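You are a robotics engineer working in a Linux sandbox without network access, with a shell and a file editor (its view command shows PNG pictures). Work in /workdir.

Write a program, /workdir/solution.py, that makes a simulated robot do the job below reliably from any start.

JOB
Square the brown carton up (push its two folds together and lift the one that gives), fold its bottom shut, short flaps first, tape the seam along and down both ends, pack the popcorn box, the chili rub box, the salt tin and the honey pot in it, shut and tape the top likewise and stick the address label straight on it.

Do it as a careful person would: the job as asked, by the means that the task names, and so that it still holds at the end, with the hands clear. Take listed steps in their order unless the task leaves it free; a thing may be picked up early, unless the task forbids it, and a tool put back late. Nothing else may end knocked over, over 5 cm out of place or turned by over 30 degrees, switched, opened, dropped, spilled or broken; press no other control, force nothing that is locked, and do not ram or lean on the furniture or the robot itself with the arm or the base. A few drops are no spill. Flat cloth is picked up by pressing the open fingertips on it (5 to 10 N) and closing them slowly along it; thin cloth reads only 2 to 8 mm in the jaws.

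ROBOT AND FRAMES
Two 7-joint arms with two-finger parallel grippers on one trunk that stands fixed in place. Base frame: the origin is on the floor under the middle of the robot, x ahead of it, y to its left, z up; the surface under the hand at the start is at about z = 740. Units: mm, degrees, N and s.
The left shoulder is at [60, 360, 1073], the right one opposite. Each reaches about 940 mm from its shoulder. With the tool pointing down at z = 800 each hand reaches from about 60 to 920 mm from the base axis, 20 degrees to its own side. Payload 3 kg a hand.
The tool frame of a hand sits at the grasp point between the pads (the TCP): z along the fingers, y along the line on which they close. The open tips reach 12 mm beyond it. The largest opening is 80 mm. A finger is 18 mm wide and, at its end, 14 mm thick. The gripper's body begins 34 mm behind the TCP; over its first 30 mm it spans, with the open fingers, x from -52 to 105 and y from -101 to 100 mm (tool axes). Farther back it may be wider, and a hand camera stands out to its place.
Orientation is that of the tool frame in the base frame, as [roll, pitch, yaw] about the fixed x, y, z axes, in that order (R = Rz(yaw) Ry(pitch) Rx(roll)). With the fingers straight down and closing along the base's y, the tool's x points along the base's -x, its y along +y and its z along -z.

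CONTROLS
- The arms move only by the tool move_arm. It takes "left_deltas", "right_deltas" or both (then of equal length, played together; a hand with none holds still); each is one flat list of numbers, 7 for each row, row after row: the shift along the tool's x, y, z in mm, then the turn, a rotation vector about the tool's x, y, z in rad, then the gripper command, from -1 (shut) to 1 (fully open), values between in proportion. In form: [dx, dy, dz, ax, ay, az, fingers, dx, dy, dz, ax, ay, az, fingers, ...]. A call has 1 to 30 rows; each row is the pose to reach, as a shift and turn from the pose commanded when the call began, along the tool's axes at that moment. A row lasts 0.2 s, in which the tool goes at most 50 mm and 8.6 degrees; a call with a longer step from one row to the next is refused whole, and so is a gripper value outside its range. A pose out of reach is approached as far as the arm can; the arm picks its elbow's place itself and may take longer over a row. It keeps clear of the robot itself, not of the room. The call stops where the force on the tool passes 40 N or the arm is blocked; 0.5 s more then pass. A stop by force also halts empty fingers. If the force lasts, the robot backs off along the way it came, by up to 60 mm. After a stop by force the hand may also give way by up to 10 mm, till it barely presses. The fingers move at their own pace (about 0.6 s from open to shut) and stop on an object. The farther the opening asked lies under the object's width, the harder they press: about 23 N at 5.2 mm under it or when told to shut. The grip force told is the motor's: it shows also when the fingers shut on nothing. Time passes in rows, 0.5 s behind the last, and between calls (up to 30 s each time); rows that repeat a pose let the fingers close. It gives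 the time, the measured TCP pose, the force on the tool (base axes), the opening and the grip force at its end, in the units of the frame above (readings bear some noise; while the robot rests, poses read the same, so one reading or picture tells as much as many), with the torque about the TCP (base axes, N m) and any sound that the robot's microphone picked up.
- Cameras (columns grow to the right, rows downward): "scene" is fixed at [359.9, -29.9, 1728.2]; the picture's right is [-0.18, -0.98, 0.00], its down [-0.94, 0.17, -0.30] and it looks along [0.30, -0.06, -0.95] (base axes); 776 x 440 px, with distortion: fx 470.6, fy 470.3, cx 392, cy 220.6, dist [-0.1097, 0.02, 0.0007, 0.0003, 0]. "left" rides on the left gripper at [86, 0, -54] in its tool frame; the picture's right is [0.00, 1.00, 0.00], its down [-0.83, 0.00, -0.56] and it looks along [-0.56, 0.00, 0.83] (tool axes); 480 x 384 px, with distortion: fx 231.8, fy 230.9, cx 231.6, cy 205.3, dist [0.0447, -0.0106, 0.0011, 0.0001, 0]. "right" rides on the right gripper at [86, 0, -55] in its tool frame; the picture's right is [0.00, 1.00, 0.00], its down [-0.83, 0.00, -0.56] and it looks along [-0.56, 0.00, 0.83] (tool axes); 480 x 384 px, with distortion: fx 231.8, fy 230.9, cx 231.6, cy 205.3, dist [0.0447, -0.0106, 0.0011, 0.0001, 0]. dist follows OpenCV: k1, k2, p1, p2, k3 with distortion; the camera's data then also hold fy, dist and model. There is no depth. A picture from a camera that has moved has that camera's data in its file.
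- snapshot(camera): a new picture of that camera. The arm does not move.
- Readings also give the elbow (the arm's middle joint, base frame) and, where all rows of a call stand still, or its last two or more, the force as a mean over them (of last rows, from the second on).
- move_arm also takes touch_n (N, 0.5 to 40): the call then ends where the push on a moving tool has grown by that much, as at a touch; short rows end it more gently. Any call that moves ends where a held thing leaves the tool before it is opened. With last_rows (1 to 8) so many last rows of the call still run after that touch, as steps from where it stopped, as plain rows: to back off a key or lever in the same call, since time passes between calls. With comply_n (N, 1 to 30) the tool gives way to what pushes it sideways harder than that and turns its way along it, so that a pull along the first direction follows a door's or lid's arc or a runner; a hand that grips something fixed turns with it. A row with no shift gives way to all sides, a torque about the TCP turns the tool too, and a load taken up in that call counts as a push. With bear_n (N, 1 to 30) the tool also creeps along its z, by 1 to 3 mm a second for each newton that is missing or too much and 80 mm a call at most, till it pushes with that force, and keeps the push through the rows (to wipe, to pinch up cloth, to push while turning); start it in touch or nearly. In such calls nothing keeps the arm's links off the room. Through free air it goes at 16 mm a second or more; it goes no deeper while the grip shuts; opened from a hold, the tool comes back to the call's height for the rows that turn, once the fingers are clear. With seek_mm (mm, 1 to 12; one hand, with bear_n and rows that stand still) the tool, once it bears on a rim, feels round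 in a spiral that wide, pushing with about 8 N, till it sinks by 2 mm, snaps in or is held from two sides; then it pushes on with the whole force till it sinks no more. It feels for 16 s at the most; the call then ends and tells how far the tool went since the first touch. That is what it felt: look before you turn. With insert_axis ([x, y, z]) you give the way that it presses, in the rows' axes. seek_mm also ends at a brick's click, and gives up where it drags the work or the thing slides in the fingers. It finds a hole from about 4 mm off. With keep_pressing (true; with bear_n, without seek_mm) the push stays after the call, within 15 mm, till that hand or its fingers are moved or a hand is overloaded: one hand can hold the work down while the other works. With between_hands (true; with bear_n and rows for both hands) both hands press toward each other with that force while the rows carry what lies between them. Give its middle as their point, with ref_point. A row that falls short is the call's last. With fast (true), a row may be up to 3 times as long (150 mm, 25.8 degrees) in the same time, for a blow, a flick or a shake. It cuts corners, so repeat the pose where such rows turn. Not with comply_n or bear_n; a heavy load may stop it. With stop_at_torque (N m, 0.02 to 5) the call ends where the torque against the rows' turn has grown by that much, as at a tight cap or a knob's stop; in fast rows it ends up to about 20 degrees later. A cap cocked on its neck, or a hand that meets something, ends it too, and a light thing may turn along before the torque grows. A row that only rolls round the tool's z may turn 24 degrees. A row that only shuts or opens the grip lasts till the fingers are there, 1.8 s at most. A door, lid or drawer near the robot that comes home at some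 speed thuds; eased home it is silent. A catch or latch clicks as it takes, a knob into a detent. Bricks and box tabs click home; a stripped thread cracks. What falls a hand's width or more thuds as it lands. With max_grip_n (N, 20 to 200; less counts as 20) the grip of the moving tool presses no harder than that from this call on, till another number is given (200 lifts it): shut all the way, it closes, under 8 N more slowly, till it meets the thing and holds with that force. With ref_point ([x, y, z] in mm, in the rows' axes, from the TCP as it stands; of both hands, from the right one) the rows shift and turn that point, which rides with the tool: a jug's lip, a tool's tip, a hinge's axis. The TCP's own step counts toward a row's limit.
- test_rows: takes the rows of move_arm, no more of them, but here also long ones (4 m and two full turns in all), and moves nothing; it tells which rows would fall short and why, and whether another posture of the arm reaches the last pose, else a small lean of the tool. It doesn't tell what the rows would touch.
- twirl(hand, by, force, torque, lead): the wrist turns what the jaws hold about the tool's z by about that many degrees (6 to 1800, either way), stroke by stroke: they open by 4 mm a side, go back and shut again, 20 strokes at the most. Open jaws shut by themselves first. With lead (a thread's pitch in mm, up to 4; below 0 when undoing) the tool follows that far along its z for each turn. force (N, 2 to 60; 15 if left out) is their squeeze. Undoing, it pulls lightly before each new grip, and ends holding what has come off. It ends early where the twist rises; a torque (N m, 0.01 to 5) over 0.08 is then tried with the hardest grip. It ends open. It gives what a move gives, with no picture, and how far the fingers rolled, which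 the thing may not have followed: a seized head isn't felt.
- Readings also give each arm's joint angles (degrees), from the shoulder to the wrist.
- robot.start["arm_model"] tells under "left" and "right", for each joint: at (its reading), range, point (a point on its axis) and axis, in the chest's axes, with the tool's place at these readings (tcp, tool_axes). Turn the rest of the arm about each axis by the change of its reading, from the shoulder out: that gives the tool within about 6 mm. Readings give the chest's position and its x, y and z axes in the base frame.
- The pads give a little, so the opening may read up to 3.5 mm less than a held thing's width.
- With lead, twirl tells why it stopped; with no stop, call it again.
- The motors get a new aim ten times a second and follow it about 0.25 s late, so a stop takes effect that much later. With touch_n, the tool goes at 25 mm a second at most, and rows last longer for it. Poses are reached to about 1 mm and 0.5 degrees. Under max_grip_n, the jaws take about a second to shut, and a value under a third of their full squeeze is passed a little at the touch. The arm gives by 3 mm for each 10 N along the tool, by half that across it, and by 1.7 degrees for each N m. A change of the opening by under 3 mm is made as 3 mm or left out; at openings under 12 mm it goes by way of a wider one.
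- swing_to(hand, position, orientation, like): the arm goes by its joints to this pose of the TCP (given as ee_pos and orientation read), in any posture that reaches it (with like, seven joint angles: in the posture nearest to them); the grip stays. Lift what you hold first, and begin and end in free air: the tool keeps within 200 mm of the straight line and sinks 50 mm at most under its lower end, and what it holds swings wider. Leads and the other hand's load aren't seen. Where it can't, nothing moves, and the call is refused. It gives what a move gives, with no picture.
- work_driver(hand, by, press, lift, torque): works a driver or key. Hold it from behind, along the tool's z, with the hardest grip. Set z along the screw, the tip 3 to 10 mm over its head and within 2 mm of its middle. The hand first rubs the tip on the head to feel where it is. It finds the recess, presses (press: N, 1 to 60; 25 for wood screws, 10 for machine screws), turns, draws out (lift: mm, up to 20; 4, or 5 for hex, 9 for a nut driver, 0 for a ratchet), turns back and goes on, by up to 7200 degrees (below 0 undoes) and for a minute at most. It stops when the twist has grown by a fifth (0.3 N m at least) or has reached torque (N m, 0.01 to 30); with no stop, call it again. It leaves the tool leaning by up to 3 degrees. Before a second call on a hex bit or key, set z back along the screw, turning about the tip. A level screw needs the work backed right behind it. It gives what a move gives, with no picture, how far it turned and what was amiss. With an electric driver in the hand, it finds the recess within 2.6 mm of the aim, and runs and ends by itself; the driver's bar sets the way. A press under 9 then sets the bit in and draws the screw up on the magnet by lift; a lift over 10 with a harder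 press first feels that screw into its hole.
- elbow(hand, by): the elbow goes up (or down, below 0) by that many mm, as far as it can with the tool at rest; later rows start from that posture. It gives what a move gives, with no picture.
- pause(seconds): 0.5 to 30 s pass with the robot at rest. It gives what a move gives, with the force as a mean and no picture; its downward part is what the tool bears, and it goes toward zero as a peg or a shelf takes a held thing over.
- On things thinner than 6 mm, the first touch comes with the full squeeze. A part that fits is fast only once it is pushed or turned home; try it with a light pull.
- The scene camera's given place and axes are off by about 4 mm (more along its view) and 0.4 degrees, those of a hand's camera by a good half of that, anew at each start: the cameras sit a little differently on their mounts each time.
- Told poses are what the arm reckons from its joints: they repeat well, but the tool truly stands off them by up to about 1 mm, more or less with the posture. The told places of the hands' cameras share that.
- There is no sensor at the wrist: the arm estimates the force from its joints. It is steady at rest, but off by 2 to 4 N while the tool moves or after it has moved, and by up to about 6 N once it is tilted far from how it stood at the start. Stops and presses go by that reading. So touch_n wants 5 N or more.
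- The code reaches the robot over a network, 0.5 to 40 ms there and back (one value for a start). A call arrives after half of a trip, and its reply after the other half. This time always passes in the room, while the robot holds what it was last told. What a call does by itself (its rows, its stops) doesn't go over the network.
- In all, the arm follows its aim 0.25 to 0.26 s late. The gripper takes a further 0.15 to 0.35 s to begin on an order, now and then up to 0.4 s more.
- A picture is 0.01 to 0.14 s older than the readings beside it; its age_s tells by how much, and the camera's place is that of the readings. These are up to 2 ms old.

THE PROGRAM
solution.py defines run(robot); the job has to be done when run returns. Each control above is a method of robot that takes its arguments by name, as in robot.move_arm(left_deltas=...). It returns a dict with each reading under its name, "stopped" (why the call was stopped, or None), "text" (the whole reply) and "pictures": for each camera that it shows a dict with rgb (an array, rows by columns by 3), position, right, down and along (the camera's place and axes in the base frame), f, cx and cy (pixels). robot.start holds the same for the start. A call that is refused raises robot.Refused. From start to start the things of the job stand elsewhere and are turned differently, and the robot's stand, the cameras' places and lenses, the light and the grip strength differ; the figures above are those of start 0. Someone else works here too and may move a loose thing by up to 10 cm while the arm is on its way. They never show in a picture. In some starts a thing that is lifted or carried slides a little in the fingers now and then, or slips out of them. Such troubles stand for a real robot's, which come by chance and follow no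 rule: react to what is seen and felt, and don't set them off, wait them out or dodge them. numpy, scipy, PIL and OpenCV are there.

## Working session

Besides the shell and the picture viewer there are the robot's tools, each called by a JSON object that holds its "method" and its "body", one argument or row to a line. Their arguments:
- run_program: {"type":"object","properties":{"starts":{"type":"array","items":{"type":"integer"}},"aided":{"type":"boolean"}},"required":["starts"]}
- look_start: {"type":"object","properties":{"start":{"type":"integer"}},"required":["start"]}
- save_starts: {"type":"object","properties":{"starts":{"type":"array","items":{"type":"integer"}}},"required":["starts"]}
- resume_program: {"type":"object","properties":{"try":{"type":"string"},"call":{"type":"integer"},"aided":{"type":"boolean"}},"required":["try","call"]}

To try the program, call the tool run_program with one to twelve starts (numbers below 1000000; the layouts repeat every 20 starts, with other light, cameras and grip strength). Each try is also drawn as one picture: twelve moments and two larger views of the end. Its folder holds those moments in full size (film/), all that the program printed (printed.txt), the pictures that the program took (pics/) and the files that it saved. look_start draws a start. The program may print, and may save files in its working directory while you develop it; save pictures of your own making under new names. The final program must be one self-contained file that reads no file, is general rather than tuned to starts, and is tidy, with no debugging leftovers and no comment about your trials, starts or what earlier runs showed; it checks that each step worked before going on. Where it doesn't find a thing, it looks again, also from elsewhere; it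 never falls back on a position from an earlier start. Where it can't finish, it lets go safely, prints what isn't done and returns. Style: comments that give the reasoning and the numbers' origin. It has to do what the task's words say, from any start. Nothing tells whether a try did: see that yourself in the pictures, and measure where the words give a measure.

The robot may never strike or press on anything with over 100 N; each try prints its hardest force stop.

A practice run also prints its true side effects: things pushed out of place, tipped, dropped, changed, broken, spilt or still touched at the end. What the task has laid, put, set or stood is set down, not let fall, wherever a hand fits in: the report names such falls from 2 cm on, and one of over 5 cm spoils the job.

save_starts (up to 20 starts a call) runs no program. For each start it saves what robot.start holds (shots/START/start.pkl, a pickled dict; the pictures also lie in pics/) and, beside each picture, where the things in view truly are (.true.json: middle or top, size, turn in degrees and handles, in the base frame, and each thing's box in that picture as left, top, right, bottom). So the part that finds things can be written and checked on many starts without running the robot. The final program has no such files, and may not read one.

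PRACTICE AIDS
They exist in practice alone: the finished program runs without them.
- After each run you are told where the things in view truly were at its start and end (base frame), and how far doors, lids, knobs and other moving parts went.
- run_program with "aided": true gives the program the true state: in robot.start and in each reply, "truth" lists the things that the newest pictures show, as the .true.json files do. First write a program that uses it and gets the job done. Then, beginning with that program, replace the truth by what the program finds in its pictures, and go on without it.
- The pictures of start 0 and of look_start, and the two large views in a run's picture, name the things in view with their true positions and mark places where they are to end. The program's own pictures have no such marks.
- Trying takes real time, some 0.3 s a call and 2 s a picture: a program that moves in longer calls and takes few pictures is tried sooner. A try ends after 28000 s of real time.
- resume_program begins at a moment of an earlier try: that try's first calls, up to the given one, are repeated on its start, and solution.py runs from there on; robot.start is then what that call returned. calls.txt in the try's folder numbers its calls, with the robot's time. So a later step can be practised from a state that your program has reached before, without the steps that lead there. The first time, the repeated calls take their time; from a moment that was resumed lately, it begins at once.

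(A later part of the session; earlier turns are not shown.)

```bash
cd /workdir && cat src/b_see.py
```

```text
# ---------------------------------------------------------------------------- shapes
Thing = namedtuple("Thing", "xy yaw")
# The carton while it lies on a long wall: the middle of the left fold, the heading from there to
# the right fold, and the angle by which the ring of walls has opened (2 when flat, 90 when square).
Sleeve = namedtuple("Sleeve", "fold yaw ring")
Good = namedtuple("Good", "width depth height form colour")
Lying = namedtuple("Lying", "xy yaw floor good")
GOODS = {"popcorn box": Good(72, 50, 38, "box", "yellow"), "chili rub box": Good(72, 46, 32, "box", "red"),
         "salt tin": Good(53, 53, 40, "can", "purple"), "honey pot": Good(49, 49, 46, "can", "yellow")}
BOARD, FEEDER = TABLE + 12, TABLE + 75  # the tops of the goods' board and of the label's feeder
ROLL = np.array([74.5, 29.0, 0.0])  # the middle of the gun's roll (radius 54), from where its handle is gripped
# The ways in which the gun comes to rest, as its pitch, its roll and the height of that middle: on its
# side, upside down, and on the rim of its roll, anywhere from tail down to head down.
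GUN_RESTS = [(0, 0, TABLE + 29), (-3, 177, TABLE + 29)] + [(pitch, -90, TABLE + 53) for pitch in (-21, 2, 25, 48)]
CARD = 3.5  # the card's thickness; the walls are 220 and 150 long and 106 high, the flaps 76 wide


class Box(namedtuple("Box", "centre heading skew short_flaps long_flaps bottom_up")):
    """The standing carton, heading along its seam. The angles of its upper flaps, (far, near) and
    (left, right), are 0 upright, 90 shut and below 0 when they hang out."""

    @property
    def rim(self):
        """The height of the long flaps' creases. Bottom up, the carton stands on its top flaps."""
        return TABLE + 106 + (76.5 if self.bottom_up else 1.5)

    def is_at(self, centre, heading):
        return np.linalg.norm(self.centre - centre) < 12 and abs(self.heading - heading) < 4

    def gap(self, xy, overhang=0):
        """How far xy lies outside the walls, or outside long flaps that hang out by `overhang`."""
        local = point(xy - self.centre, 0) @ turned(Z, self.heading)
        return np.linalg.norm(np.maximum(abs(local[:2]) - (110, 75 + overhang), 0))


class Shape(namedtuple("Shape", "points runs swell panels paint")):
    """An outline in short pieces (middle, run, and half the sheet's thickness along its normal),
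    the panels that may hide it (corner and two sides), and points that bear the thing's colour."""

    def join(self, *others):
        return Shape(*map(np.concatenate, zip(self, *others)))

    def painted(self, points):
        return self._replace(paint=np.array(points, float))

    def moved(self, axes, origin):
        panels = self.panels @ axes.T
        panels[:, 0] += origin
        return Shape(self.points @ axes.T + origin, self.runs @ axes.T, self.swell @ axes.T, panels,
                     self.paint @ axes.T + origin)


def grid(xs, ys, zs):
    return np.array(list(product(xs, ys, zs)), float)


def sheets(panels, thickness=0.01, pieces=10):
    """Flat panels, each with its four edges."""
    panels = np.array(panels, float)
    corner, a, b = panels[:, 0], panels[:, 1], panels[:, 2]
    starts, edges = np.stack([corner, corner + a, corner + a + b, corner + b], 1), np.stack([a, b, -a, -b], 1)
    points = starts[:, :, None] + edges[:, :, None] * ((np.arange(pieces) + 0.5) / pieces)[:, None]
    normal = np.cross(a, b)
    swell = normal * thickness / 2 / np.linalg.norm(normal, axis=1, keepdims=True)
    return Shape(points.reshape(-1, 3), np.repeat(edges.reshape(-1, 3), pieces, 0) / pieces,
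                 np.repeat(swell, 4 * pieces, 0), panels, np.zeros((0, 3)))


def line(corners, pieces=1):
    """An edge through the corners that hides nothing."""
    corners = np.array(corners, float)
    runs = np.diff(corners, axis=0) / pieces
    points = (corners[:-1, None] + runs[:, None] * (np.arange(pieces) + 0.5)[:, None]).reshape(-1, 3)
    return Shape(points, np.repeat(runs, pieces, 0), 0 * points + 0.005 * Z, np.zeros((0, 3, 3)), np.zeros((0, 3)))


def circle(radius, step=10):
    return np.array([level(angle) for angle in range(0, 361, step)]) * radius


def sleeve_shape(ring):
    """Origin at the left fold, x along the wall that lies on the table. The flaps stand straight
    out; the short ones are hinged a card's thickness nearer, and 2 mm slots part them all."""
    short, long = 150 * (X * cs(ring) + Z * sn(ring)), 220 * X
    panels, corner = [], point((0, 0), TABLE + 3.5)
    for side, end in ((short, 126), (long, 129.5), (-short, 126), (-long, 129.5)):
        along = unit(side)
        middle = corner + np.cross(along, Y) * CARD / 2
        panels.append((middle - 53 * Y, side, 106 * Y))
        panels += [(middle + 2 * along + 53 * y, side - 4 * along, (end - 53) * y) for y in (Y, -Y)]
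        corner = corner + side
    return sheets(panels, CARD)


def box_shape(rim, skew, left, right, far, near):
    """Origin under the middle, x along the long walls; `skew` is how far it is out of square."""
    short, long = 150 * level(90 + skew), 220 * X
    panels, corner = [], point(-(short + long) / 2, TABLE)
    for side, angle, hinge in zip((long, short, -long, -short), (right, far, left, near), (rim, rim - CARD) * 2):
        along = unit(side)
        inward = np.cross(Z, along)
        middle = corner - inward * CARD / 2
        panels.append((middle, side, Z * (hinge - TABLE)))
        panels.append((point(middle, hinge) + 2 * along, side - 4 * along, 76 * (Z * cs(angle) + inward * sn(angle))))
        corner = corner + side
    return sheets(panels, CARD)


def gun_shape():
    """The tape gun lying on its side: the red handle's top, the red hub and the roll round it.
    Origin at the place to grip, which is as near to the roll as the fingers fit; x toward the head."""
    hub = point(ROLL, 795)
    handle = sheets([((-113, -10.3, 783), 128 * X, 20.6 * Y)]).painted(grid((-95, -50, -5), (-7, 0, 7), [783]))
    return handle.join(line(hub + circle(37)).painted(hub + circle(26, 40)), line(hub + circle(54)))


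def fallen_gun_shape():
    """The gun from any side, about its handle's axis: the handle, the frame's plate, the hub, and
    both rims of roll and roller. Panels within the plate and the roll hide what lies behind them."""
    corner, a, b, c = np.array([-113, -10.3, -13]), 128 * X, 20.6 * Y, 26 * Z
    handle = sheets([(corner, a, b), (corner + c, a, b), (corner, a, c), (corner + b, a, c)], pieces=4)
    plate = [point(xy, -28) for xy in ((0, -14), (140, -28), (180, -39), (185, -31), (106, 41), (0, 41), (0, -14))]
    rims = [line(middle + z * Z + circle(radius, step)) for z in (-23, 25)
            for middle, radius, step in ((ROLL, 54, 15), (np.array([180.5, -32.5, 0]), 12, 45))]
    inside = sheets([(ROLL - 53 * level(k) - 23 * Z, 106 * level(k), 48 * Z) for k in (0, 45, 90, 135)]
                    + [(plate[5], 106 * X, -58 * Y), (plate[4], -60 * X, (72, -65, 0))], pieces=0)
    return handle.join(line(plate, 6), *rims, line(ROLL + 25 * Z + circle(37, 20)), inside).painted(
        grid((-105, -75, -45, -15), (-4, 4), [0]))


def good_shape(good, floor):
    """y along its width, where the jaws are to close. A "roll" is a can on its side."""
    half = np.array([good.depth, good.width, good.height]) / 2
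    middle = Z * (floor + half[2])
    if good.form == "can":
        lid = middle + Z * half[2]
        return line(lid + circle(half[0])).painted(lid + circle(0.8 * half[0], 30))
    a, b, up = np.diag(2 * half)
    if good.form == "roll":
        arc = circle(half[0])[:19, [0, 2, 1]]
        ends = [line(middle + side * b / 2 + arc) for side in (1, -1)]
        paint = middle + grid((-0.8, 0, 0.8), (-0.8, 0, 0.8), [0]) * half
        return sheets([(middle - (a + b) / 2, a, b)]).join(*ends).painted(paint)
    foot = middle - half
    walls = sheets([(foot, a, up), (foot + b, a, up), (foot, b, up), (foot + a, b, up)], pieces=4)
    paint = middle + grid((-1, 1), (-1, -0.4, 0.4, 1), (-1, 1)) * (half - 3)  # the print is in the middle
    return sheets([(foot + up, a, b)]).join(walls).painted(paint)


def tipped(good):
    """The good lying on its side."""
    if good.form == "box":
        return good._replace(depth=good.height, height=good.depth)
    return good._replace(width=good.height, height=good.width, form="roll")


def label_shape(height):
    return sheets([((-57, -38, height), 114 * X, 76 * Y)]).painted(grid((-48, 0, 48), (-32, 0, 32), [height]))


def pads_shape():
    """The black pads of the open fingers as the hand's own camera sees them, in the tool frame."""
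    left, right = (line([(7.4, y * 40.5, 10.6), (7.4, y * 50.5, 10.6), (7.4, y * 50.5, -4.7)], 5).join(
        line([(7.4, y * 49.5, -4.7), (-10.2, y * 49.5, -4.7), (-10.2, y * 41, -4.7)], 5)) for y in (1, -1))
    return left.join(right)


# ---------------------------------------------------------------------------- seeing
# Card and table may be equally bright, so edges are sought in brightness and in two colour contrasts:
# a fine one that parts one brown from another, and red against blue. They are mixed from logarithms,
# whose steps do not depend on exposure or colour cast.
TONES = np.array([[1 / 3, 1 / 3, 1 / 3], [3.6, -5, 1.4], [1, 0, -1]], np.float32)
DIRECTIONS = 12
# Hue, its spread and the least saturation of the gun and the chili rub, the popcorn and the honey,
# and the salt tin.
COLOURS = {"red": (4, 13, 0.52), "yellow": (42, 19, 0.66), "purple": (290, 55, 0.25)}


class View:
    """A picture without its distortion, and how clear an edge of each direction is at each pixel."""

    def __init__(self, picture):
        camera = np.array([[picture["f"], 0, picture["cx"]], [0, picture["fy"], picture["cy"]], [0, 0, 1]])
        rgb, distortion = np.asarray(picture["rgb"], np.float32), np.array(picture["dist"], float)
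        self.size = np.array(rgb.shape[1::-1])
        maps = cv2.initUndistortRectifyMap(camera, distortion, None, camera, self.size, cv2.CV_32FC1)
        rgb = cv2.remap(rgb, *maps, cv2.INTER_LINEAR, borderMode=cv2.BORDER_REPLICATE)
        self.eye = np.array(picture["position"], float)
        self.lens = camera @ np.array([picture[axis] for axis in ("right", "down", "along")])
        logs = cv2.GaussianBlur(np.log(rgb + 16), (0, 0), 0.8)
        tones, self.redness = logs @ TONES.T, logs[..., 0] - logs[..., 1]
        slope_x, slope_y = (cv2.Sobel(tones, -1, *order) / 8 for order in ((1, 0), (0, 1)))
        column, row = np.meshgrid(np.arange(-5, 6), np.arange(-5, 6))
        edges = []
        for angle in np.arange(DIRECTIONS) * 180 / DIRECTIONS:
            # Averaging along the edge quiets grain and print. Steps saturate from 6 % a pixel on, so
            # that a faint edge of card counts beside a bold one, and only what stands out is kept.
            c, s = float(cs(angle)), float(sn(angle))
            stroke = np.exp(-((column * c + row * s) / 4.5) ** 2 - ((row * c - column * s) / 0.6) ** 2)
            step = cv2.filter2D(slope_y * c - slope_x * s, -1, stroke / stroke.sum())
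            step = np.sqrt(np.einsum("ijk,ijk->ij", step, step))
            step = step / (step + 0.06)
            edges.append(step - cv2.blur(step, (13, 13)))
        self.edges = np.array(edges)
        self.edges[:, (0, -1)] = self.edges[:, :, (0, -1)] = 0
        self.wide_edges = np.array([cv2.dilate(edge, np.ones((3, 3))) for edge in self.edges])
        hue, saturation, value = cv2.split(cv2.cvtColor(cv2.GaussianBlur(rgb, (0, 0), 1.2) / 255, cv2.COLOR_RGB2HSV))
        self.masks = {colour: (abs((hue - middle + 180) % 360 - 180) < spread) & (saturation > least) & (value > 0.1)
                      for colour, (middle, spread, least) in COLOURS.items()}
        self.masks["white"] = (saturation < 0.25) & (value > 0.45)

    def in_frame(self, origin, axes):
        """The same view, taking points of another frame."""
        view = copy(self)
        view.eye, view.lens = (self.eye - origin) @ axes, self.lens @ axes
        return view

    def pixels(self, points):
        ray = (points - self.eye) @ self.lens.T
        return ray[..., :2] / np.maximum(ray[..., 2:], 1)

    def index(self, pixels):
        column, row = np.moveaxis(np.clip(np.rint(pixels), 0, self.size - 1).astype(int), -1, 0)
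        return row, column

    def shows(self, colour, points):
        return self.masks[colour][self.index(self.pixels(points))]

    def shows_tape(self, points, across):
        """The tape is 48 wide and, in light or shade, 10 to 20 % redder than the card beside it."""
        here, left, right = (self.redness[self.index(self.pixels(points + across * aside))] for aside in (0, 48, -48))
        return np.mean(here - (left + right) / 2 > 0.05) > 0.75

    def outline(self, shape):
        """The pieces in sight: their numbers, their offset to the sheet's contour, their run in pixels."""
        normal = np.cross(shape.panels[:, 1], shape.panels[:, 2])
        normal /= np.linalg.norm(normal, axis=1, keepdims=True)
        to_panel = np.linalg.inv(np.stack([shape.panels[:, 1], shape.panels[:, 2], normal], 1))
        local = (np.vstack([shape.points, self.eye]) - shape.panels[:, :1]) @ to_panel
        there, eye = local[:, :-1], local[:, -1:]
        behind = there[..., 2] * np.sign(eye[..., 2]) < -CARD
        through = there + (eye - there) * (abs(there[..., 2:]) / (abs(there[..., 2:]) + abs(eye[..., 2:]) + 1e-9))
        seen = np.flatnonzero(~(behind & (abs(through[..., :2] - 0.5) < 0.51).all(-1)).any(0))
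        # Of the two faces of a thick sheet, the one that bounds it in the picture gives the edge.
        points, runs, swell = shape.points[seen], shape.runs[seen], shape.swell[seen]
        sight = points - self.eye
        side = -np.sign(np.sum(sight * swell, 1) * np.sum(sight * np.cross(runs, swell), 1))
        return seen, swell * side[:, None], self.pixels(points + runs / 2) - self.pixels(points - runs / 2)


def direction(runs):
    return np.rint(np.arctan2(runs[:, 1], runs[:, 0]) / np.pi * DIRECTIONS).astype(int) % DIRECTIONS


def shared_lengths(pixels, runs):
    """The pieces' lengths in the picture. Those within a pixel or two of one line, like the edges
    of a flap that is seen edge on, share its length."""
    lengths = np.linalg.norm(runs, axis=1, keepdims=True) + 1e-9
    along = runs / lengths
    ahead, aside = (axis @ pixels.T - np.sum(axis * pixels, 1, keepdims=True)
                    for axis in (along, along[:, ::-1] * (-1, 1)))
    half = abs(along @ runs.T) / 2
    overlap = np.maximum(np.minimum(ahead + half, lengths / 2) - np.maximum(ahead - half, -lengths / 2), 0)
    return lengths[:, 0] / np.maximum(1, np.sum(overlap / lengths * np.clip(1.5 - abs(aside) / 2, 0, 1), 1))


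class Fit:
    """Lays shape(values) on the edges of some views. The first two values are x and y."""

    def __init__(self, views, shape, colour=None):
        self.views, self.shape, self.colour = views, shape, colour

    def paint(self, shape, shifts=np.zeros((1, 1, 3))):
        """For each shift, the share of the painted points that show the colour."""
        return np.mean([view.shows(self.colour, shape.paint + shifts).mean(1) for view in self.views], axis=0)

    def score(self, values, shifts=np.zeros((1, 1, 3))):
        """For each shift, the outline's length weighted by how clear its edges are. Pieces on no
        edge (under 0.07) count against it."""
        shape, total, length = self.shape(values), np.zeros(len(shifts)), 0
        paint = self.paint(shape, shifts) if self.colour else total.copy()
        hopeful = paint >= paint.max() / 2
        for view in self.views:
            seen, swell, runs = view.outline(shape)
            lengths = shared_lengths(view.pixels(shape.points[seen] + swell), runs)
            row, column = view.index(view.pixels(shape.points[seen] + swell + shifts[hopeful]))
            total[hopeful] += (view.wide_edges[direction(runs), row, column] - 0.07) @ lengths
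            length += lengths.sum()
        return np.where(hopeful, total + 0.3 * paint * length, -np.inf)

    def search(self, values, number, choices, reach=0, step=1):
        """The best of the choices for one of the values, each tried on a grid of places."""
        offsets = np.arange(-reach, reach + step / 2, step)
        shifts = np.stack(np.meshgrid(offsets, offsets, [0]), -1).reshape(-1, 1, 3)
        tries = np.tile(values, (len(choices), 1))
        tries[:, number] = choices
        scores = np.array([self.score(each, shifts) for each in tries])
        best, shift = np.unravel_index(scores.argmax(), scores.shape)
        tries[best, :2] += shifts[shift, 0, :2]
        return tries[best]

    def place(self, values, reach, step, turn, turn_step):
        """The best place and yaw (the third value) on a grid round the given ones."""
        return self.search(values, 2, values[2] + np.arange(-turn, turn + 1, turn_step), reach, step)

    def refine(self, values, reaches=(4, 3, 2, 2)):
        """Gauss-Newton steps toward the nearest clear edges within so many pixels. Returns the
        values and the support: the share of the outline that lies on an edge."""
        for reach in reaches:
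            shape, nudged = self.shape(values), [self.shape(values + d) for d in np.eye(len(values)) * 0.5]
            offsets = np.arange(-reach, reach + 0.1, 0.25)
            normal, gain, found, whole = 0.02 * np.eye(len(values)), 0, 0, 1e-9
            for view in self.views:
                seen, swell, runs = view.outline(shape)
                lengths = np.linalg.norm(runs, axis=1) + 1e-9
                across = runs[:, ::-1] * (-1, 1) / lengths[:, None]
                pixels = view.pixels(shape.points[seen] + swell)
                column, row = np.moveaxis(pixels[:, None] + offsets[:, None] * across[:, None], -1, 0)
                clear = map_coordinates(view.edges, (direction(runs)[:, None] + 0 * row, row, column), order=1)
                gap = offsets[(clear - 0.04 * (offsets / reach) ** 2).argmax(1)]
                on_edge = (clear.max(1) > 0.08) & (abs(gap) < reach)
                weight = lengths * on_edge * np.minimum(clear.max(1), 0.25) / (1 + (2 * gap / reach) ** 2)
                moves = np.array([view.pixels(each.points[seen] + swell) - pixels for each in nudged])
                slopes = 2 * np.sum(moves * across, 2)
                normal += (slopes * weight) @ slopes.T
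                gain += (slopes * weight) @ gap
                found += lengths @ on_edge
                whole += lengths @ ((pixels > 0) & (pixels < view.size)).all(1)
            values = values + np.linalg.solve(normal, gain)
        return values, found / whole


def lying(model):
    """shape(values) for a model on the table: x, y, yaw, and then the model's own values."""
    return lambda values: model(*values[3:]).moved(turned(Z, values[2]), point(values, 0))


class Sight:
    """Finds the things of the job in the hand cameras' pictures, or gives None."""

    def __init__(self, robot, arms):
        self.robot, self.arms = robot, arms
        self.mount_error = {}

    def picture(self, hand):
        return self.robot.snapshot(camera=hand)["pictures"][hand]

    def view(self, hand):
        """A camera sits a few mm off its told place. The first picture with open jaws shows by how
        much, as the pads' place on the hand is known."""
        view, (tcp, axes) = View(self.picture(hand)), self.arms.pose(hand)
        if hand not in self.mount_error and self.arms.width(hand) > 79:
            fit = Fit([view.in_frame(tcp, axes)], lambda shift: pads_shape().moved(np.eye(3), shift))
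            shift, support = fit.refine(fit.place(np.zeros(3), 8, 1, 8, 1))
            if support > 0.9:
                self.mount_error[hand] = shift
        view.eye -= axes @ self.mount_error.get(hand, np.zeros(3))
        return view

    def carton(self, fit, guess, turn, rings, flaps=()):
        """The better of a search near the guess and one 120 mm round it, as far as someone may
        have moved it. The angles are tried one after the other. Many of the carton's edges are
        too faint to see, so a good half of them will do."""
        near, far = fit.place(guess, 16, 4, 9, 3), fit.place(guess, 120, 6, turn, 4)
        fits = []
        for values in [near] + [far] * bool(abs(far - near).max() > 8):
            for reach, step in ((16, 4), (4, 2)):
                values = fit.place(fit.search(values, 3, rings, reach, step), reach, step, step * 2, step / 2)
                for number, angles in enumerate(flaps, 4):
                    values = fit.search(values, number, angles)
            fits.append(fit.refine(values))
        values, support = max(fits, key=lambda each: fit.score(each[0])[0])
        return values if support > 0.55 else None

    def sleeve(self, views, expected):
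        guess = np.array([*expected.fold, expected.yaw, expected.ring], float)
        values = self.carton(Fit(views, lying(sleeve_shape)), guess, 36, range(2, 120, 3))
        return None if values is None else Sleeve(values[:2], *values[2:])

    def box(self, views, expected):
        """Flaps that lie under others, or under tape, are taken to be shut."""
        free = 0 if min(expected.long_flaps) > 80 else 2 if min(expected.long_flaps) > 30 else 4
        shut = (90,) * (4 - free)
        flaps = (*expected.long_flaps, *expected.short_flaps)[:free]
        guess = np.array([*expected.centre, expected.heading, expected.skew, *flaps], float)
        long, short = range(-90, 91, 5), range(-20, 111, 5)
        values = self.carton(Fit(views, lying(lambda *angles: box_shape(expected.rim, *angles, *shut))), guess,
                             20, range(-36, 37, 3), (long, long, short, short)[:free])
        if values is None:
            return None
        flaps = (*values[4:], *shut)
        return Box(values[:2], values[2], values[3], flaps[2:], flaps[:2], expected.bottom_up)

    def thing(self, views, shape, colour, expected, reach, turn):
        """The best place for a coloured shape, and its merit: 1 if all edges and all the colour are there."""
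        fit = Fit(views, lying(lambda: shape), colour)
        values = fit.place(np.array([*expected.xy, expected.yaw], float), reach, 4, turn, 5)
        values, support = fit.refine(fit.place(values, 4, 1, min(turn, 4), 1), (3, 2, 2))
        merit = 0.7 * support + 0.3 * fit.paint(fit.shape(values))[0]
        return Thing(values[:2], values[2] if turn else expected.yaw), merit

    def gun(self, views, expected):
        gun, merit = self.thing(views, gun_shape(), "red", expected, 140, 30)
        return gun if merit > 0.78 else None

    def fallen_gun(self, views, near, least):
        """The gun's origin, and its yaw, pitch and roll. It lies in one of the ways in which it comes
        to rest, or nearly so if it leans on something."""
        shape, found = fallen_gun_shape().moved(np.eye(3), -ROLL), []
        fit = Fit(views, lambda values: shape.moved(euler(values[2:5]), point(values, values[5])), "red")
        for rest in GUN_RESTS:
            values = fit.place(np.array([*near, 0, *rest]), 260, 5, 180, 5)
            for number in (3, 5, 2):
                values = fit.search(values, number, values[number] + np.arange(-12, 13, 3), 6, 2)
            values, support = fit.refine(values)
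            found.append((0.7 * support + 0.3 * fit.paint(fit.shape(values))[0], values))
        merit, values = max(found, key=lambda each: each[0])
        return (point(values, values[5]) - euler(values[2:5]) @ ROLL, values[2:5]) if merit > least else None

    def gun_sag(self):
        """By how many degrees the held gun's head has sunk about the line on which the jaws close.
        The camera looks down on the handle's tail, whose sides it sees as those of a rounded bar."""
        view = self.view("right").in_frame(*self.arms.pose("right"))

        def clearness(sag, shift):
            axes = turned(Y, sag)
            half = 12.9 / np.sqrt(1 - (17.5 / (view.eye @ axes[:, 2])) ** 2)
            tail = np.linspace(45, 90 - 2.2 * sag, 30)
            edges = (view.pixels(grid(tail, [shift + y], [0]) @ axes.T) for y in (half, -half))
            return sum(view.edges[(direction(edge[-1:] - edge[:1]), *view.index(edge))].mean() for edge in edges)

        return max(product(np.arange(-3, 19, 0.25), np.arange(-1.5, 1.6, 0.25)), key=lambda each: clearness(*each))[0]

    def good(self, views, name, expected, reach):
        """On the board or the table, upright or on its side: the more usual way wins a tie."""
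        found = []
        for doubt, good, floor in ((0, GOODS[name], BOARD), (0.03, GOODS[name], TABLE),
                                   (0.05, tipped(GOODS[name]), BOARD), (0.08, tipped(GOODS[name]), TABLE)):
            turn = 0 if good.form == "can" else 90
            thing, merit = self.thing(views, good_shape(good, floor), good.colour, expected, reach, turn)
            found.append((merit - doubt, Lying(*thing, floor, good)))
        merit, best = max(found, key=lambda each: each[0])
        return best if merit > 0.72 else None

    def still_there(self, views, expected):
        """The fingers hide some of it, so it only has to fit there about as well as anywhere near."""
        shape = good_shape(expected.good, expected.floor)
        here, elsewhere = (self.thing(views, shape, expected.good.colour, expected, reach, 0)[1] for reach in (0, 60))
        return here > max(0.6, elsewhere - 0.07)

    def label(self, views, expected, height):
        label, merit = self.thing(views, label_shape(height), "white", expected, 140, 35)
        return label if merit > 0.78 else None
```

```bash
cd /workdir && sed -n 1,450p src/c_job.py
```

```text
# ---------------------------------------------------------------------------- places
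# The table's near edge is at x = 480 and the leaflet's stand at x = 870; the label's feeder and the
# goods stand left of y = -30. With its fingers down a hand reaches about 800 mm from its shoulder.
LEFT_SHOULDER = np.array([60.0, 360.0])
SQUARING = Sleeve(np.array([560.0, -203.0]), -60.0, 2.0)  # each hand reaches its fold, and the ring has room
# Standing, the carton is as near to the left arm as the table's edge and the feeder allow.
STAND_AT, PACK_AT, TAPE_AT = np.array([595.0, -215.0]), np.array([600.0, -240.0]), np.array([602.0, -215.0])
FOLD_HEADING = 55.0  # each arm reaches one short flap, and the left one reaches inside
TAPE_HEADING = 10.0  # the right arm reaches the far end with the gun
FLIP_AT = np.array([620.0, -340.0])  # hands that lie level beside the carton clear the feeder
CLEAR_OF_GOODS = np.array([600.0, -420.0])
CLEAR_OF_GUN = np.array([602.0, -145.0])  # as far left as the feeder and the goods' board allow
GUN_REST = Thing(np.array([585.0, -712.0]), 0.0)  # right of all that the carton and the hands sweep
FREE_GROUND = np.array([670.0, -570.0])  # here the gun, 307 long, can be turned right round
GUN_HIGH = {"right": (np.array([520.0, -560.0, 1100.0]), DOWN)}
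GUN_LYING, GUN_CARRIED = TABLE + 29, TABLE + 45  # heights of the handle's middle; the roll is 58 thick
ROLLER = (-180.5, -32.5, 0)  # the axis of the gun's roller (radius 12) in the frame of the hand that holds it
RIGHT_ASIDE = {"right": (np.array([600.0, -560.0, 1050.0]), leaning(-Y, 0))}
REST = {"right": (RIGHT_ASIDE["right"], (-21, 6, 0, 114, 0, 60, -110)),
        "left": ((np.array([540.0, 50.0, 1100.0]), leaning(Y, 0)), (-20, 10, 0, 115, 0, 55, -105))}
# The hand with its camera is 202 by 161 and only just fits the carton, with its jaws along the seam.
# So the goods go in one row across the middle: the boxes side by side, the cans on top of them.
# grip_offset (toward the camera) and grip_depth place the TCP on the good. The leans are what the
# arm needs to reach; `across` is the TCP's place right of the seam, `floor` what the good rests on.
Packing = namedtuple("Packing", "grip_offset grip_depth pick_lean place_lean across floor")
PACKING = {"popcorn box": Packing(-4, 8, 12, 22, 38, TABLE + 7), "chili rub box": Packing(11, 7, 18, 21, 7, TABLE + 7),
           "salt tin": Packing(0, 12, 15, 20, 42, TABLE + 45), "honey pot": Packing(0, 12, 12, 12, -8, TABLE + 39)}


class Seam:
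    """Poses for taping. `along` runs from the far end (-110) to the near one (110), the way that the
    gun goes, and `up` from the top of the shut flaps."""

    def __init__(self, box):
        self.top, self.run, self.left = point(box.centre, box.rim + 2), -level(box.heading), level(box.heading + 90)
        self.roller, self.sag = np.array(ROLLER, float), 0

    def hold_both(self, along, up):
        """One finger of the open left hand on each flap, the wrist leaning away from the gun."""
        axes = frame(-Z * cs(20) - self.run * sn(20), self.run)
        return {"left": placed(OUTER_EDGE, self.top + self.run * along + Z * up, axes)}

    def hold_side(self, up, outward=0):
        """Both fingers on the left flap near its crease, beside the gun's way."""
        where = self.top + self.left * (60 + outward) + self.run * outward + Z * up
        return {"left": placed(OUTER_EDGE, where, leaning(self.left, 30))}

    def gun(self, along, up, tilt, aside=0):
        """The roller's axis there, the handle leaning by `tilt` from upright the way it goes."""
        axes = frame(self.left, Z * cs(tilt) + self.run * sn(tilt))
        where, axes = placed(self.roller, self.top + self.run * along - self.left * aside + Z * up, axes)
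        return {"right": (where, axes @ turned(Y, -self.sag))}


def seek(look):
    """Calls look(offset) for one viewpoint after the other till it finds the thing."""
    for offset in ((0, 0), (-40, -70), (50, 60), (80, -100), (-50, 110)):
        found = look(np.array(offset, float))
        if found:
            return found
    return None


# ---------------------------------------------------------------------------- the job
class Job:
    def __init__(self, robot):
        self.arms = Arms(robot)
        self.sight = Sight(robot, self.arms)
        # Where to look first: the carton lies ahead of the robot and the gun on its right.
        self.sleeve = Sleeve(np.array([660.0, -90.0]), -97.0, 2.0)
        self.gun = Thing(np.array([620.0, -570.0]), 0.0)
        self.box = self.gun_home = self.views = None
        self.gun_held = self.gun_lost = self.taped = self.label_carried = False
        self.good_held = self.good_lost_at = None
        self.missed_grips = 0

    # ------------------------------------------------------------------ looking
    def watch(self, target):
        """Views from both hands, one on each side of the target, which between them see all four
        walls. It also turns both elbows outward, so that the arms keep clear of each other."""
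        to_shoulder = point(LEFT_SHOULDER, target[2]) - target - 135 * Y
        target = target + unit(to_shoulder) * max(0, np.linalg.norm(to_shoulder) - 775)
        with suppress(OutOfReach):
            self.arms.go({hand: (target + 135 * side + 290 * Z, leaning(side, 12)) for hand, side in sides(Y)},
                         jaws={"left": 80, "right": 80})
        for hand, wanted in (("left", 42), ("right", -40)):
            joints = self.arms.joints(hand)
            if abs(joints[0] - wanted) > 15:  # joints 1 and 3, turned against each other, move only the elbow
                like = joints + (wanted - joints[0]) * np.array([1, 0, -1, 0, 0, 0, 0])
                self.arms.swing(hand, self.arms.aim[hand], like)
        self.views = [self.sight.view(hand) for hand in HANDS]
        return self.views

    def see_sleeve(self, **change):
        expected = self.sleeve._replace(**change)
        middle = Z * (TABLE + 75 * sn(expected.ring)) + level(expected.yaw) * (110 + 75 * cs(expected.ring))
        sleeve = seek(lambda by: self.sight.sleeve(self.watch(point(expected.fold + by, 0) + middle),
                                                   expected._replace(fold=expected.fold + by)))
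        check(sleeve, "the carton is not to be seen")
        self.sleeve = sleeve
        return sleeve

    def see_box(self, **change):
        expected = self.box._replace(**change)
        box = seek(lambda by: self.sight.box(self.watch(point(expected.centre + by, expected.rim + 10)),
                                             expected._replace(centre=expected.centre + by)))
        check(box, "the carton is not to be seen")
        self.box = box
        return box

    def see_thing(self, hand, viewpoint, find, expected):
        def look(by):
            with suppress(OutOfReach):
                self.arms.go({hand: (viewpoint[0] + point(by, 0), viewpoint[1])}, jaws={hand: 80})
            self.views = [self.sight.view(hand)]
            return find(self.views, expected._replace(xy=expected.xy + by))

        return seek(look)

    # ------------------------------------------------------------------ the tape gun
    @staticmethod
    def at_gun(place, z):
        return {"right": (point(place.xy, z), leaning(-level(place.yaw), 0))}

    def see_gun(self):
        """A gun that has fallen off its side, next to the carton or the wrong way round is righted first."""
        above = (point(self.gun.xy, 1000), DOWN)
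        gun = None if self.gun_lost else self.see_thing("right", above, self.sight.gun, self.gun)
        for _ in range(6):
            if gun:
                self.gun, self.gun_lost = gun, False
                return gun
            origin, (yaw, pitch, roll) = self.see_fallen_gun()
            yaw = (yaw + 45) % 360 - 45
            crowded = self.box and self.box.gap(origin[:2]) < 130  # the hand's body needs that much room
            if crowded and origin[1] < self.box.centre[1] and not self.box.is_at(CLEAR_OF_GUN, TAPE_HEADING):
                self.bring(CLEAR_OF_GUN, TAPE_HEADING)
            elif crowded or abs(roll) > 15 or cs(yaw) < 0.2:
                self.right_gun(origin, yaw, pitch, roll)
            else:
                gun = Thing(origin[:2], (yaw + 180) % 360 - 180)
        raise Trouble("the tape gun does not come to lie on its side")

    def see_fallen_gun(self):
        """From four sides: first round where it is thought to be, then round where it seems to be."""
        def look(by):
            found = (self.gun.xy + by,)
            for least in (0.5, 0.75):
                target, views = np.minimum(found[0][:2], (760, -300)), []  # the hand reaches no farther
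                for side in map(level, (150, 190, 230, 270)):
                    viewpoint = (point(target, 1080) + 100 * side, leaning(side, 0))
                    with suppress(OutOfReach):
                        self.arms.go({"right": viewpoint}, jaws={"right": 80})
                    views.append(self.sight.view("right"))
                found = self.sight.fallen_gun(views, target, least)
                if not found:
                    break
            return found

        self.arms.go({"left": REST["left"][0]})
        fallen = seek(look)
        check(fallen, "the tape gun is not to be seen")
        return fallen

    def right_gun(self, origin, yaw, pitch, roll):
        """Takes it from above, skims it to free ground and tips it over. If it stands on its roll,
        the roll's top is easiest to get at; else, and after a miss, it is taken along its handle."""
        arms, rolled = self.arms, round(roll / 90) * 90
        side = 1 if yaw > 135 else -1  # the camera toward the gun's head or its tail, as the wrist allows
        hold = turned(Y, np.clip(-pitch, -20, 5)) @ np.diag((side, -side, -1))  # as upright as the camera allows
        spots = [((74.5, -14, -2), 54)] * (rolled == -90) + [(-back * X, 25) for back in (24, 50, 80)]
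        spot, thickness = spots[self.missed_grips % len(spots)]
        where, outline = origin + euler((yaw, pitch, roll)) @ spot, fallen_gun_shape().points - spot
        # From the rim it topples once it leans by 25 degrees. Upside down it is first stood on its
        # rim; the wrist rolls that far only with the camera toward the tail, else it is just turned round.
        tipping = (0, 45) if rolled == -90 else (25, 85) if rolled and side < 0 else (0, 0)
        start, end = np.array([(yaw, pitch, roll - rolled), (145 + 180 * side, *tipping)])

        def hand(where, angles, off=0):
            return {"right": placed((0, 0, off), where, euler(angles) @ hold)}

        def skimming(k, up):
            angles = start + (end - start) * k
            return hand(point(FREE_GROUND, TABLE + up - min(outline @ euler(angles + (0, 0, rolled))[2])), angles)

        self.missed_grips += 1
        arms.go(hand(where + (-40, -60, 130), start, 50), hand(where, start, 50), jaws={"right": 80}, step=30)
        arms.go(hand(where, start), step=5, touch_n=8)
        check(np.linalg.norm(arms.aim["right"][0] - where) < 8, "the fingers have met something at the gun")
        check(abs(arms.grip("right", 0) - thickness) < 10, "the tape gun is not in the jaws")
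        self.gun, self.gun_lost, self.missed_grips = Thing(FREE_GROUND, 0.0), True, 0
        arms.go(hand(where + 20 * Z, start), hand(point(FREE_GROUND, where[2] + 20), start), step=15)
        arms.go(*[skimming(k, 18) for k in np.linspace(0, 1, 9)], step=15)
        arms.go(skimming(1, -5), step=3, touch_n=8)
        arms.grip("right", 80)
        arms.go(hand(arms.aim["right"][0], end, 70), step=10)
        arms.go(hand(point(arms.aim["right"][0], 1000), end), {"right": (point(FREE_GROUND, 1000), DOWN)})

    def take_gun(self):
        """Looks once more from close by, and takes it by its handle, which is 22 thick."""
        arms = self.arms
        arms.go(self.at_gun(self.gun, 1000), self.at_gun(self.gun, 870), jaws={"right": 60})
        gun = self.sight.gun([self.sight.view("right")], self.gun)
        check(gun and np.linalg.norm(gun.xy - self.gun.xy) < 25, "the tape gun is no longer under the hand")
        arms.go(self.at_gun(gun, 820), step=15)
        check(not arms.go(self.at_gun(gun, GUN_LYING), step=5, touch_n=8), "the fingers have met something at the gun")
        check(17 < arms.grip("right", 0) < 26, "the tape gun's handle is not in the jaws")
        self.gun, self.gun_held = gun, True

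    def raising_gun(self, place):
        """The way from where the gun lies to where it stands on its head, over free ground. The head
        skims the table, so that it cannot sag in a weak grip."""
        tcp, axes = self.at_gun(place, GUN_LYING + 7)["right"]
        start, end = tcp + axes @ ROLLER, np.array([560.0, -450.0, GUN_LYING + 7])
        return [{"right": placed(ROLLER, start + (end - start) * k, reaching(100 + (80 + place.yaw) * (1 - k), 90 * k))}
                for k in np.linspace(0, 1, 9)]

    def lay_gun(self, place):
        arms = self.arms
        arms.go(self.at_gun(place, GUN_LYING), step=5)
        arms.grip("right", 60)
        self.gun, self.gun_held = place, False
        arms.shift(right=140 * Z)

    def move_gun(self, place):
        """Sees to it that the gun lies there. Where it is first seen is its home."""
        for _ in range(3):
            gun = self.see_gun()
            self.gun_home = self.gun_home or gun
            if np.linalg.norm(gun.xy - place.xy) < 15 and abs(gun.yaw - place.yaw) < 8:
                return
            self.take_gun()
            self.arms.go(self.at_gun(gun, GUN_CARRIED), self.at_gun(place, GUN_CARRIED), step=25)
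            self.lay_gun(place)
        raise Trouble("the tape gun does not stay where it is laid")

    # ------------------------------------------------------------------ squaring up
    def drag_sleeve(self):
        """Slides the flat carton, 370 long and 7 to 12 high, under the tips of both hands. They
        hold card much better than the table does, so 7 N on each is enough."""
        arms, sleeve = self.arms, self.sleeve
        middle = point(sleeve.fold, TABLE) + 180 * level(sleeve.yaw)
        goal = point(SQUARING.fold, TABLE) + 180 * level(SQUARING.yaw)

        def both(k, up):
            u = level(sleeve.yaw + (SQUARING.yaw - sleeve.yaw) * k)
            centre, near = middle + (goal - middle) * k + Z * up, np.cross(u, Z)
            return {"left": placed(INNER_EDGE, centre - 110 * u + 35 * near + 9.5 * Z, reaching(-45, 12)),
                    "right": placed(OUTER_EDGE, centre + 150 * u + 12.5 * Z, leaning(level(-110), 5))}

        arms.go(both(0, 60), jaws={"left": 0, "right": 0})
        up = arms.feel(lambda up: both(0, up), (10, -1, -2.5, -4, -5.5, -7),
                       lambda: (arms.force("left") + arms.force("right"))[2] / 2, 7)
        check(up is not None, "the flat carton is not under the fingers")
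        arms.go(*[both(k / 6, up) for k in range(1, 7)], step=12, turn=3)
        arms.go(both(1, 120))

    def pop_sleeve(self):
        """Pushes the folds together with the upright sides of the fingers. At 25 N the right fold
        sticks to them and can be lifted on its arc, while the squeeze is eased."""
        arms, sleeve = self.arms, self.sleeve
        u, fold = level(sleeve.yaw), point(sleeve.fold, TABLE)

        def both(ring, squeeze, up=0, up_left=0):
            far = fold + u * (221 + 150 * cs(ring) - squeeze) + Z * (2 + 150 * (sn(ring) - sn(2)) + up)
            return {"left": placed(INNER_EDGE, fold + u * (squeeze - 1) + Z * (1.5 + up_left), leaning(-u, 0)),
                    "right": placed(OUTER_EDGE, far, leaning(-u, 0))}

        arms.go(both(2, -15, 120, 120), jaws={"left": 50, "right": 50})
        arms.go(both(2, -15, 16, 16), step=20)
        arms.go(both(2, -15), step=4)
        squeeze = arms.feel(lambda s: both(2, s), (-6, *range(4, 28, 2)),
                            lambda: (arms.force("right") - arms.force("left")) @ u / 2, 25)
        check(squeeze is not None, "the folds give no resistance")
        arms.go(*[both(ring, squeeze * k, -3) for ring, k in
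                  ((5, 1), (10, 0.93), (20, 0.6), (30, 0.33), (40, 0.2), (47, 0.13))], rows=3)
        arms.go(both(30, 0), both(15, -4), both(10, -20), both(10, -20, 100, 100), rows=2)

    def overbend_sleeve(self):
        """The left fingers stop the left fold while the right fold, cradled between the open right
        fingers, is led on to 130 degrees (the ring ends at 135). From there it springs back to about 80."""
        arms, sleeve = self.arms, self.sleeve
        u, fold = level(sleeve.yaw), point(sleeve.fold, TABLE)

        def stop(ring, inward, up=0):
            inward += min(0, 70 * cs(ring) / sn(ring) - 26.5)  # the hand's body gives way to the rising wall
            return {"left": placed(INNER_EDGE, fold + u * (inward - 1) + Z * (6.2 + up), leaning(-u, 15))}

        def cradle(ring, outward, up=0):
            axes = frame(-u * sn(12) - Z * cs(12), np.cross(u, Z))
            drop = 80 * sn(12)  # the outer finger hangs so far below the one that lies on the upper wall
            along = 221 + 150 * cs(ring) + outward + np.clip(-drop * cs(ring) / sn(ring), 0, 10)
            return {"right": placed((0, -40, 12), fold + u * along + Z * (7 + 150 * sn(ring) - drop + up), axes)}

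        first = max(12, sleeve.ring - 3)
        arms.go({**stop(first, -12, 100), **cradle(first, 15, 100)}, jaws={"left": 50, "right": 80})
        arms.go({**stop(first, -12, 1), **cradle(first, 15)}, step=15)
        arms.go({**stop(first, 2), **cradle(first, -2, 1)}, step=3)
        arms.go(*[{**stop(ring, 2), **cradle(ring, -2, 1)} for ring in np.linspace(first, 92, 22)])
        # Past upright, the right hand presses the carton on the table, and the left one makes room.
        arms.go(cradle(92, -2, -8), step=2)
        arms.go(stop(92, -10, 15), step=8)
        arms.go(stop(92, -20, 80), stop(92, -60, 140), stop(92, -200, 250))
        arms.go(*[cradle(ring, -2, -8) for ring in np.linspace(92, 130, 14)])
        arms.wait(4)
        arms.go(*[cradle(ring, 0, up) for ring, up in ((125, -6), (115, -6), (105, -4), (95, 0), (85, 6), (75, 15))],
                rows=2)
        arms.go(cradle(75, 30, 100))

    def stand_sleeve(self):
        """The bottom faces the robot. Takes its right short flap, tips the carton up over the edges
        of its top flaps and tows it round. Squeezing it instead would shear the loose ring."""
        arms, sleeve = self.arms, self.sleeve
        u, away = level(sleeve.yaw), level(sleeve.yaw + 90)
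        wall = u * cs(sleeve.ring) + Z * sn(sleeve.ring)
        centre = point(sleeve.fold, TABLE + 2) + 110 * u + 75 * wall
        pinch = centre + 110 * u - 109 * away  # 17 in from the flap's edge
        axes = frame(away * sn(65) - wall * cs(65), -away - wall)  # so the hand clears the table before and after
        arms.go({"left": (np.array([520.0, 100.0, 1120.0]), leaning(Y, 0)),
                 "right": (pinch - 70 * axes[:, 2] + 200 * Z, axes)}, jaws={"right": 40})
        arms.go({"right": (pinch - 70 * axes[:, 2] + 40 * Z, axes)}, {"right": (pinch - 45 * axes[:, 2], axes)})
        arms.go({"right": (pinch, axes)}, step=12)
        check(1 < arms.grip("right", 0) < 7, "the flap is not in the jaws")

        def tipping(tilt, xy):
            turn = turned(-u, tilt)
            height = (75 * sn(sleeve.ring) + 3) * cs(tilt) + 129 * sn(tilt) + 1  # the lowest edge skims the table
            return {"right": (point(xy, TABLE + height) + turn @ (pinch - centre), turn @ axes)}

        upright = np.array([620.0, -280.0])
        arms.go(*[tipping(90 * k, centre[:2] + (upright - centre[:2]) * k) for k in np.linspace(0, 1, 16)[1:]])
        start, upright_axes = arms.aim["right"]
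        yaw = FOLD_HEADING - 180 - sleeve.yaw

        def towed(k):  # standing free, the ring settles at about 78 degrees
            at = point(upright + (STAND_AT - upright) * k, start[2]) + 111.5 * level(sleeve.yaw + yaw * k)
            return {"right": (at, turned(Z, (yaw + 78 - sleeve.ring) * k) @ upright_axes)}

        arms.go(*[towed(k) for k in np.linspace(0, 1, 13)[1:]])
        self.box = Box(STAND_AT, FOLD_HEADING, -12.0, (0, 0), (0, 0), True)
        arms.grip("right", 40)
        arms.shift(right=-60 * arms.aim["right"][1][:, 2] + 40 * Z)

    # ------------------------------------------------------------------ flaps
    def fold_short_flaps(self):
        """One finger of each hand leads its flap down into the carton, to 150 degrees. Held there
        for 12 s the flaps stay level, and between the long walls they keep the carton square."""
        arms, box = self.arms, self.box
        centre, across = point(box.centre, box.rim - 4), level(box.heading + 90)

        def both(inward, up, lean):
            station = {}
            for hand, end in sides(level(box.heading)):
                axes = frame(-end * sn(lean) - Z * cs(lean), across)
                finger = (0, -40 * np.sign(axes[:, 1] @ end), 12)
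                station[hand] = placed(finger, centre + end * (109 - inward) + Z * up, axes)
            return station

        arms.go(both(-30, 130, 20), jaws={"left": 80, "right": 80})
        arms.go(both(-30, 40, 20), step=20)
        arms.go(*[both(*at) for at in ((5, 38, 20), (25, 28, 20), (32, 12, 18), (32, 0, 15), (26, -26, 8),
                                       (17, -36, 6))], rows=3)
        arms.wait(12)
        arms.go(both(26, -26, 8), both(32, 0, 15), both(32, 45, 20), both(10, 130, 20), rows=2)

    def push_long_flaps(self, angle, lean, outward=0, up=0):
        """The fingers' sides on the flaps' free edges, at this angle or, if more, at a flap's own."""
        box, station = self.box, {}
        for (hand, side), flap in zip(sides(level(box.heading + 90)), box.long_flaps):
            at = max(angle, min(flap, 0))
            edge = point(box.centre, box.rim) + side * (78.5 - 76 * sn(at) + outward) + Z * (76 * cs(at) + up)
            station[hand] = placed((-9, 0, -6), edge, leaning(side, lean))
        return station

    def press_long_flaps(self, inward, up):
        """The fingertips so far from the creases. Leaning by 40 degrees, the hands clear each other."""
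        box = self.box
        return {hand: placed(INNER_EDGE, point(box.centre, box.rim + up) + side * (77 - inward), leaning(side, 40))
                for hand, side in sides(level(box.heading + 90))}

    def raise_long_flaps(self):
        """Brings flaps that hang out to 35 degrees past upright, from where they spring upright."""
        arms, push, press = self.arms, self.push_long_flaps, self.press_long_flaps
        arms.go(push(-90, 20, 18, 80), jaws={"left": 80, "right": 80})
        arms.go(push(-90, 20, 18), step=15)
        arms.go(push(-70, 20), push(-55, 22), push(-40, 26), push(-20, 32), press(10, 55), press(32, 45), rows=3)
        arms.wait(3)
        arms.go(press(-30, 60), press(-50, 130), rows=2)

    def fold_long_flaps(self):
        """The short flaps keep these from being overbent. Held shut for 8 s they stay over half
        shut, which lets one hand press both of them down from above."""
        arms, push, press = self.arms, self.push_long_flaps, self.press_long_flaps
        arms.go(push(-90, 32, 20, 70), jaws={"left": 80, "right": 80})
        arms.go(push(-90, 32, 20), step=15)
        arms.go(*[press(*at) for at in ((10, 55), (28, 47), (42, 35), (50, 24), (52, 17), (52, 9))], rows=3)
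        arms.wait(8)
        arms.go(press(30, 40), press(-30, 60), press(-40, 130), rows=2)

    def splay_long_flaps(self):
        """Holds the long flaps out at their end stop of 120 degrees, so that they stay at about 70
        and leave room for the wrist that packs."""
        arms, box = self.arms, self.box
        centre = point(box.centre, box.rim)

        def both(angle, up=0):
            station = {}
            for hand, side in sides(level(box.heading + 90)):
                axes = leaning(side, 20)
                inner = -side * cs(angle) + Z * sn(angle)
                on_flap = centre + 77 * side + 55 * (side * sn(angle) + Z * cs(angle))
                station[hand] = placed(TIP, on_flap + inner * (1.5 + 9 * abs(inner @ axes[:, 0])) + Z * up, axes)
            return station

        arms.go(both(0, 90), jaws={"left": 80, "right": 80})
        arms.go(both(-22, 50), both(-22), rows=4)
        arms.go(*[both(angle) for angle in (*range(0, 124, 15), 124)], rows=2)
        arms.wait(8)
        arms.go(both(110), both(90), both(60, 10), both(60, 110), rows=2)

    # ------------------------------------------------------------------ moving the carton
    def flip_box(self):
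        """Squeezes the carton between the fingertips with 13 N and rolls it over with both wrists.
        The tips hold only within 15 degrees of square on the wall, hence leans of 75 to 105."""
        arms, box = self.arms, self.box

        def both(xy, heading, up, half, lean, roll=0):
            # The tips press 25 below the walls' middle (869), so that the hands clear the table afterwards.
            across = level(heading + 90)
            turn, edge = turned(across, roll), np.sign(90.001 - lean)
            return {hand: placed((-9 * edge, 0, 12), point(xy, 869 + up) + side * half + turn @ Z * (9 * edge - 25),
                                 turn @ leaning(side, lean)) for hand, side in sides(across)}

        # First it is slid to the right, to make room for the left hand beside the feeder.
        across = level(box.heading + 90)
        here = (box.centre + across[:2] * min(0, (FLIP_AT - box.centre) @ across[:2] + 20), box.heading)
        arms.go(both(box.centre, box.heading, 130, 110, 40), jaws={"left": 80, "right": 80})
        arms.go(both(box.centre, box.heading, 35, 95, 40), both(box.centre, box.heading, 35, 80, 40), step=30)
        arms.go(both(*here, 35, 80, 40), step=15)
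        arms.go(both(*here, 25, 92, 45), both(*here, 0, 92, 75))
        half = arms.feel(lambda half: both(*here, 0, half, 75), (85, 77, 75, 73, 71, 69, 67),
                         lambda: (arms.force("left") - arms.force("right")) @ across / 2, 13)
        check(half is not None, "the carton is not between the hands")
        # Lifted by 90, its corners and flaps clear the table as it rolls.
        arms.go(*[both(here[0] + (FLIP_AT - here[0]) * k, box.heading * (1 - k), 90 * min(1, 2 * k), half,
                       75 + 15 * max(0, 2 * k - 1)) for k in np.linspace(0, 1, 11)[1:]])
        arms.go(*[both(FLIP_AT, 0, 90, half, 90, roll) for roll in np.linspace(0, 180, 27)[1:]])
        self.box, self.taped = Box(FLIP_AT, 0.0, 0.0, (0, 0), (0, 0), False), False
```

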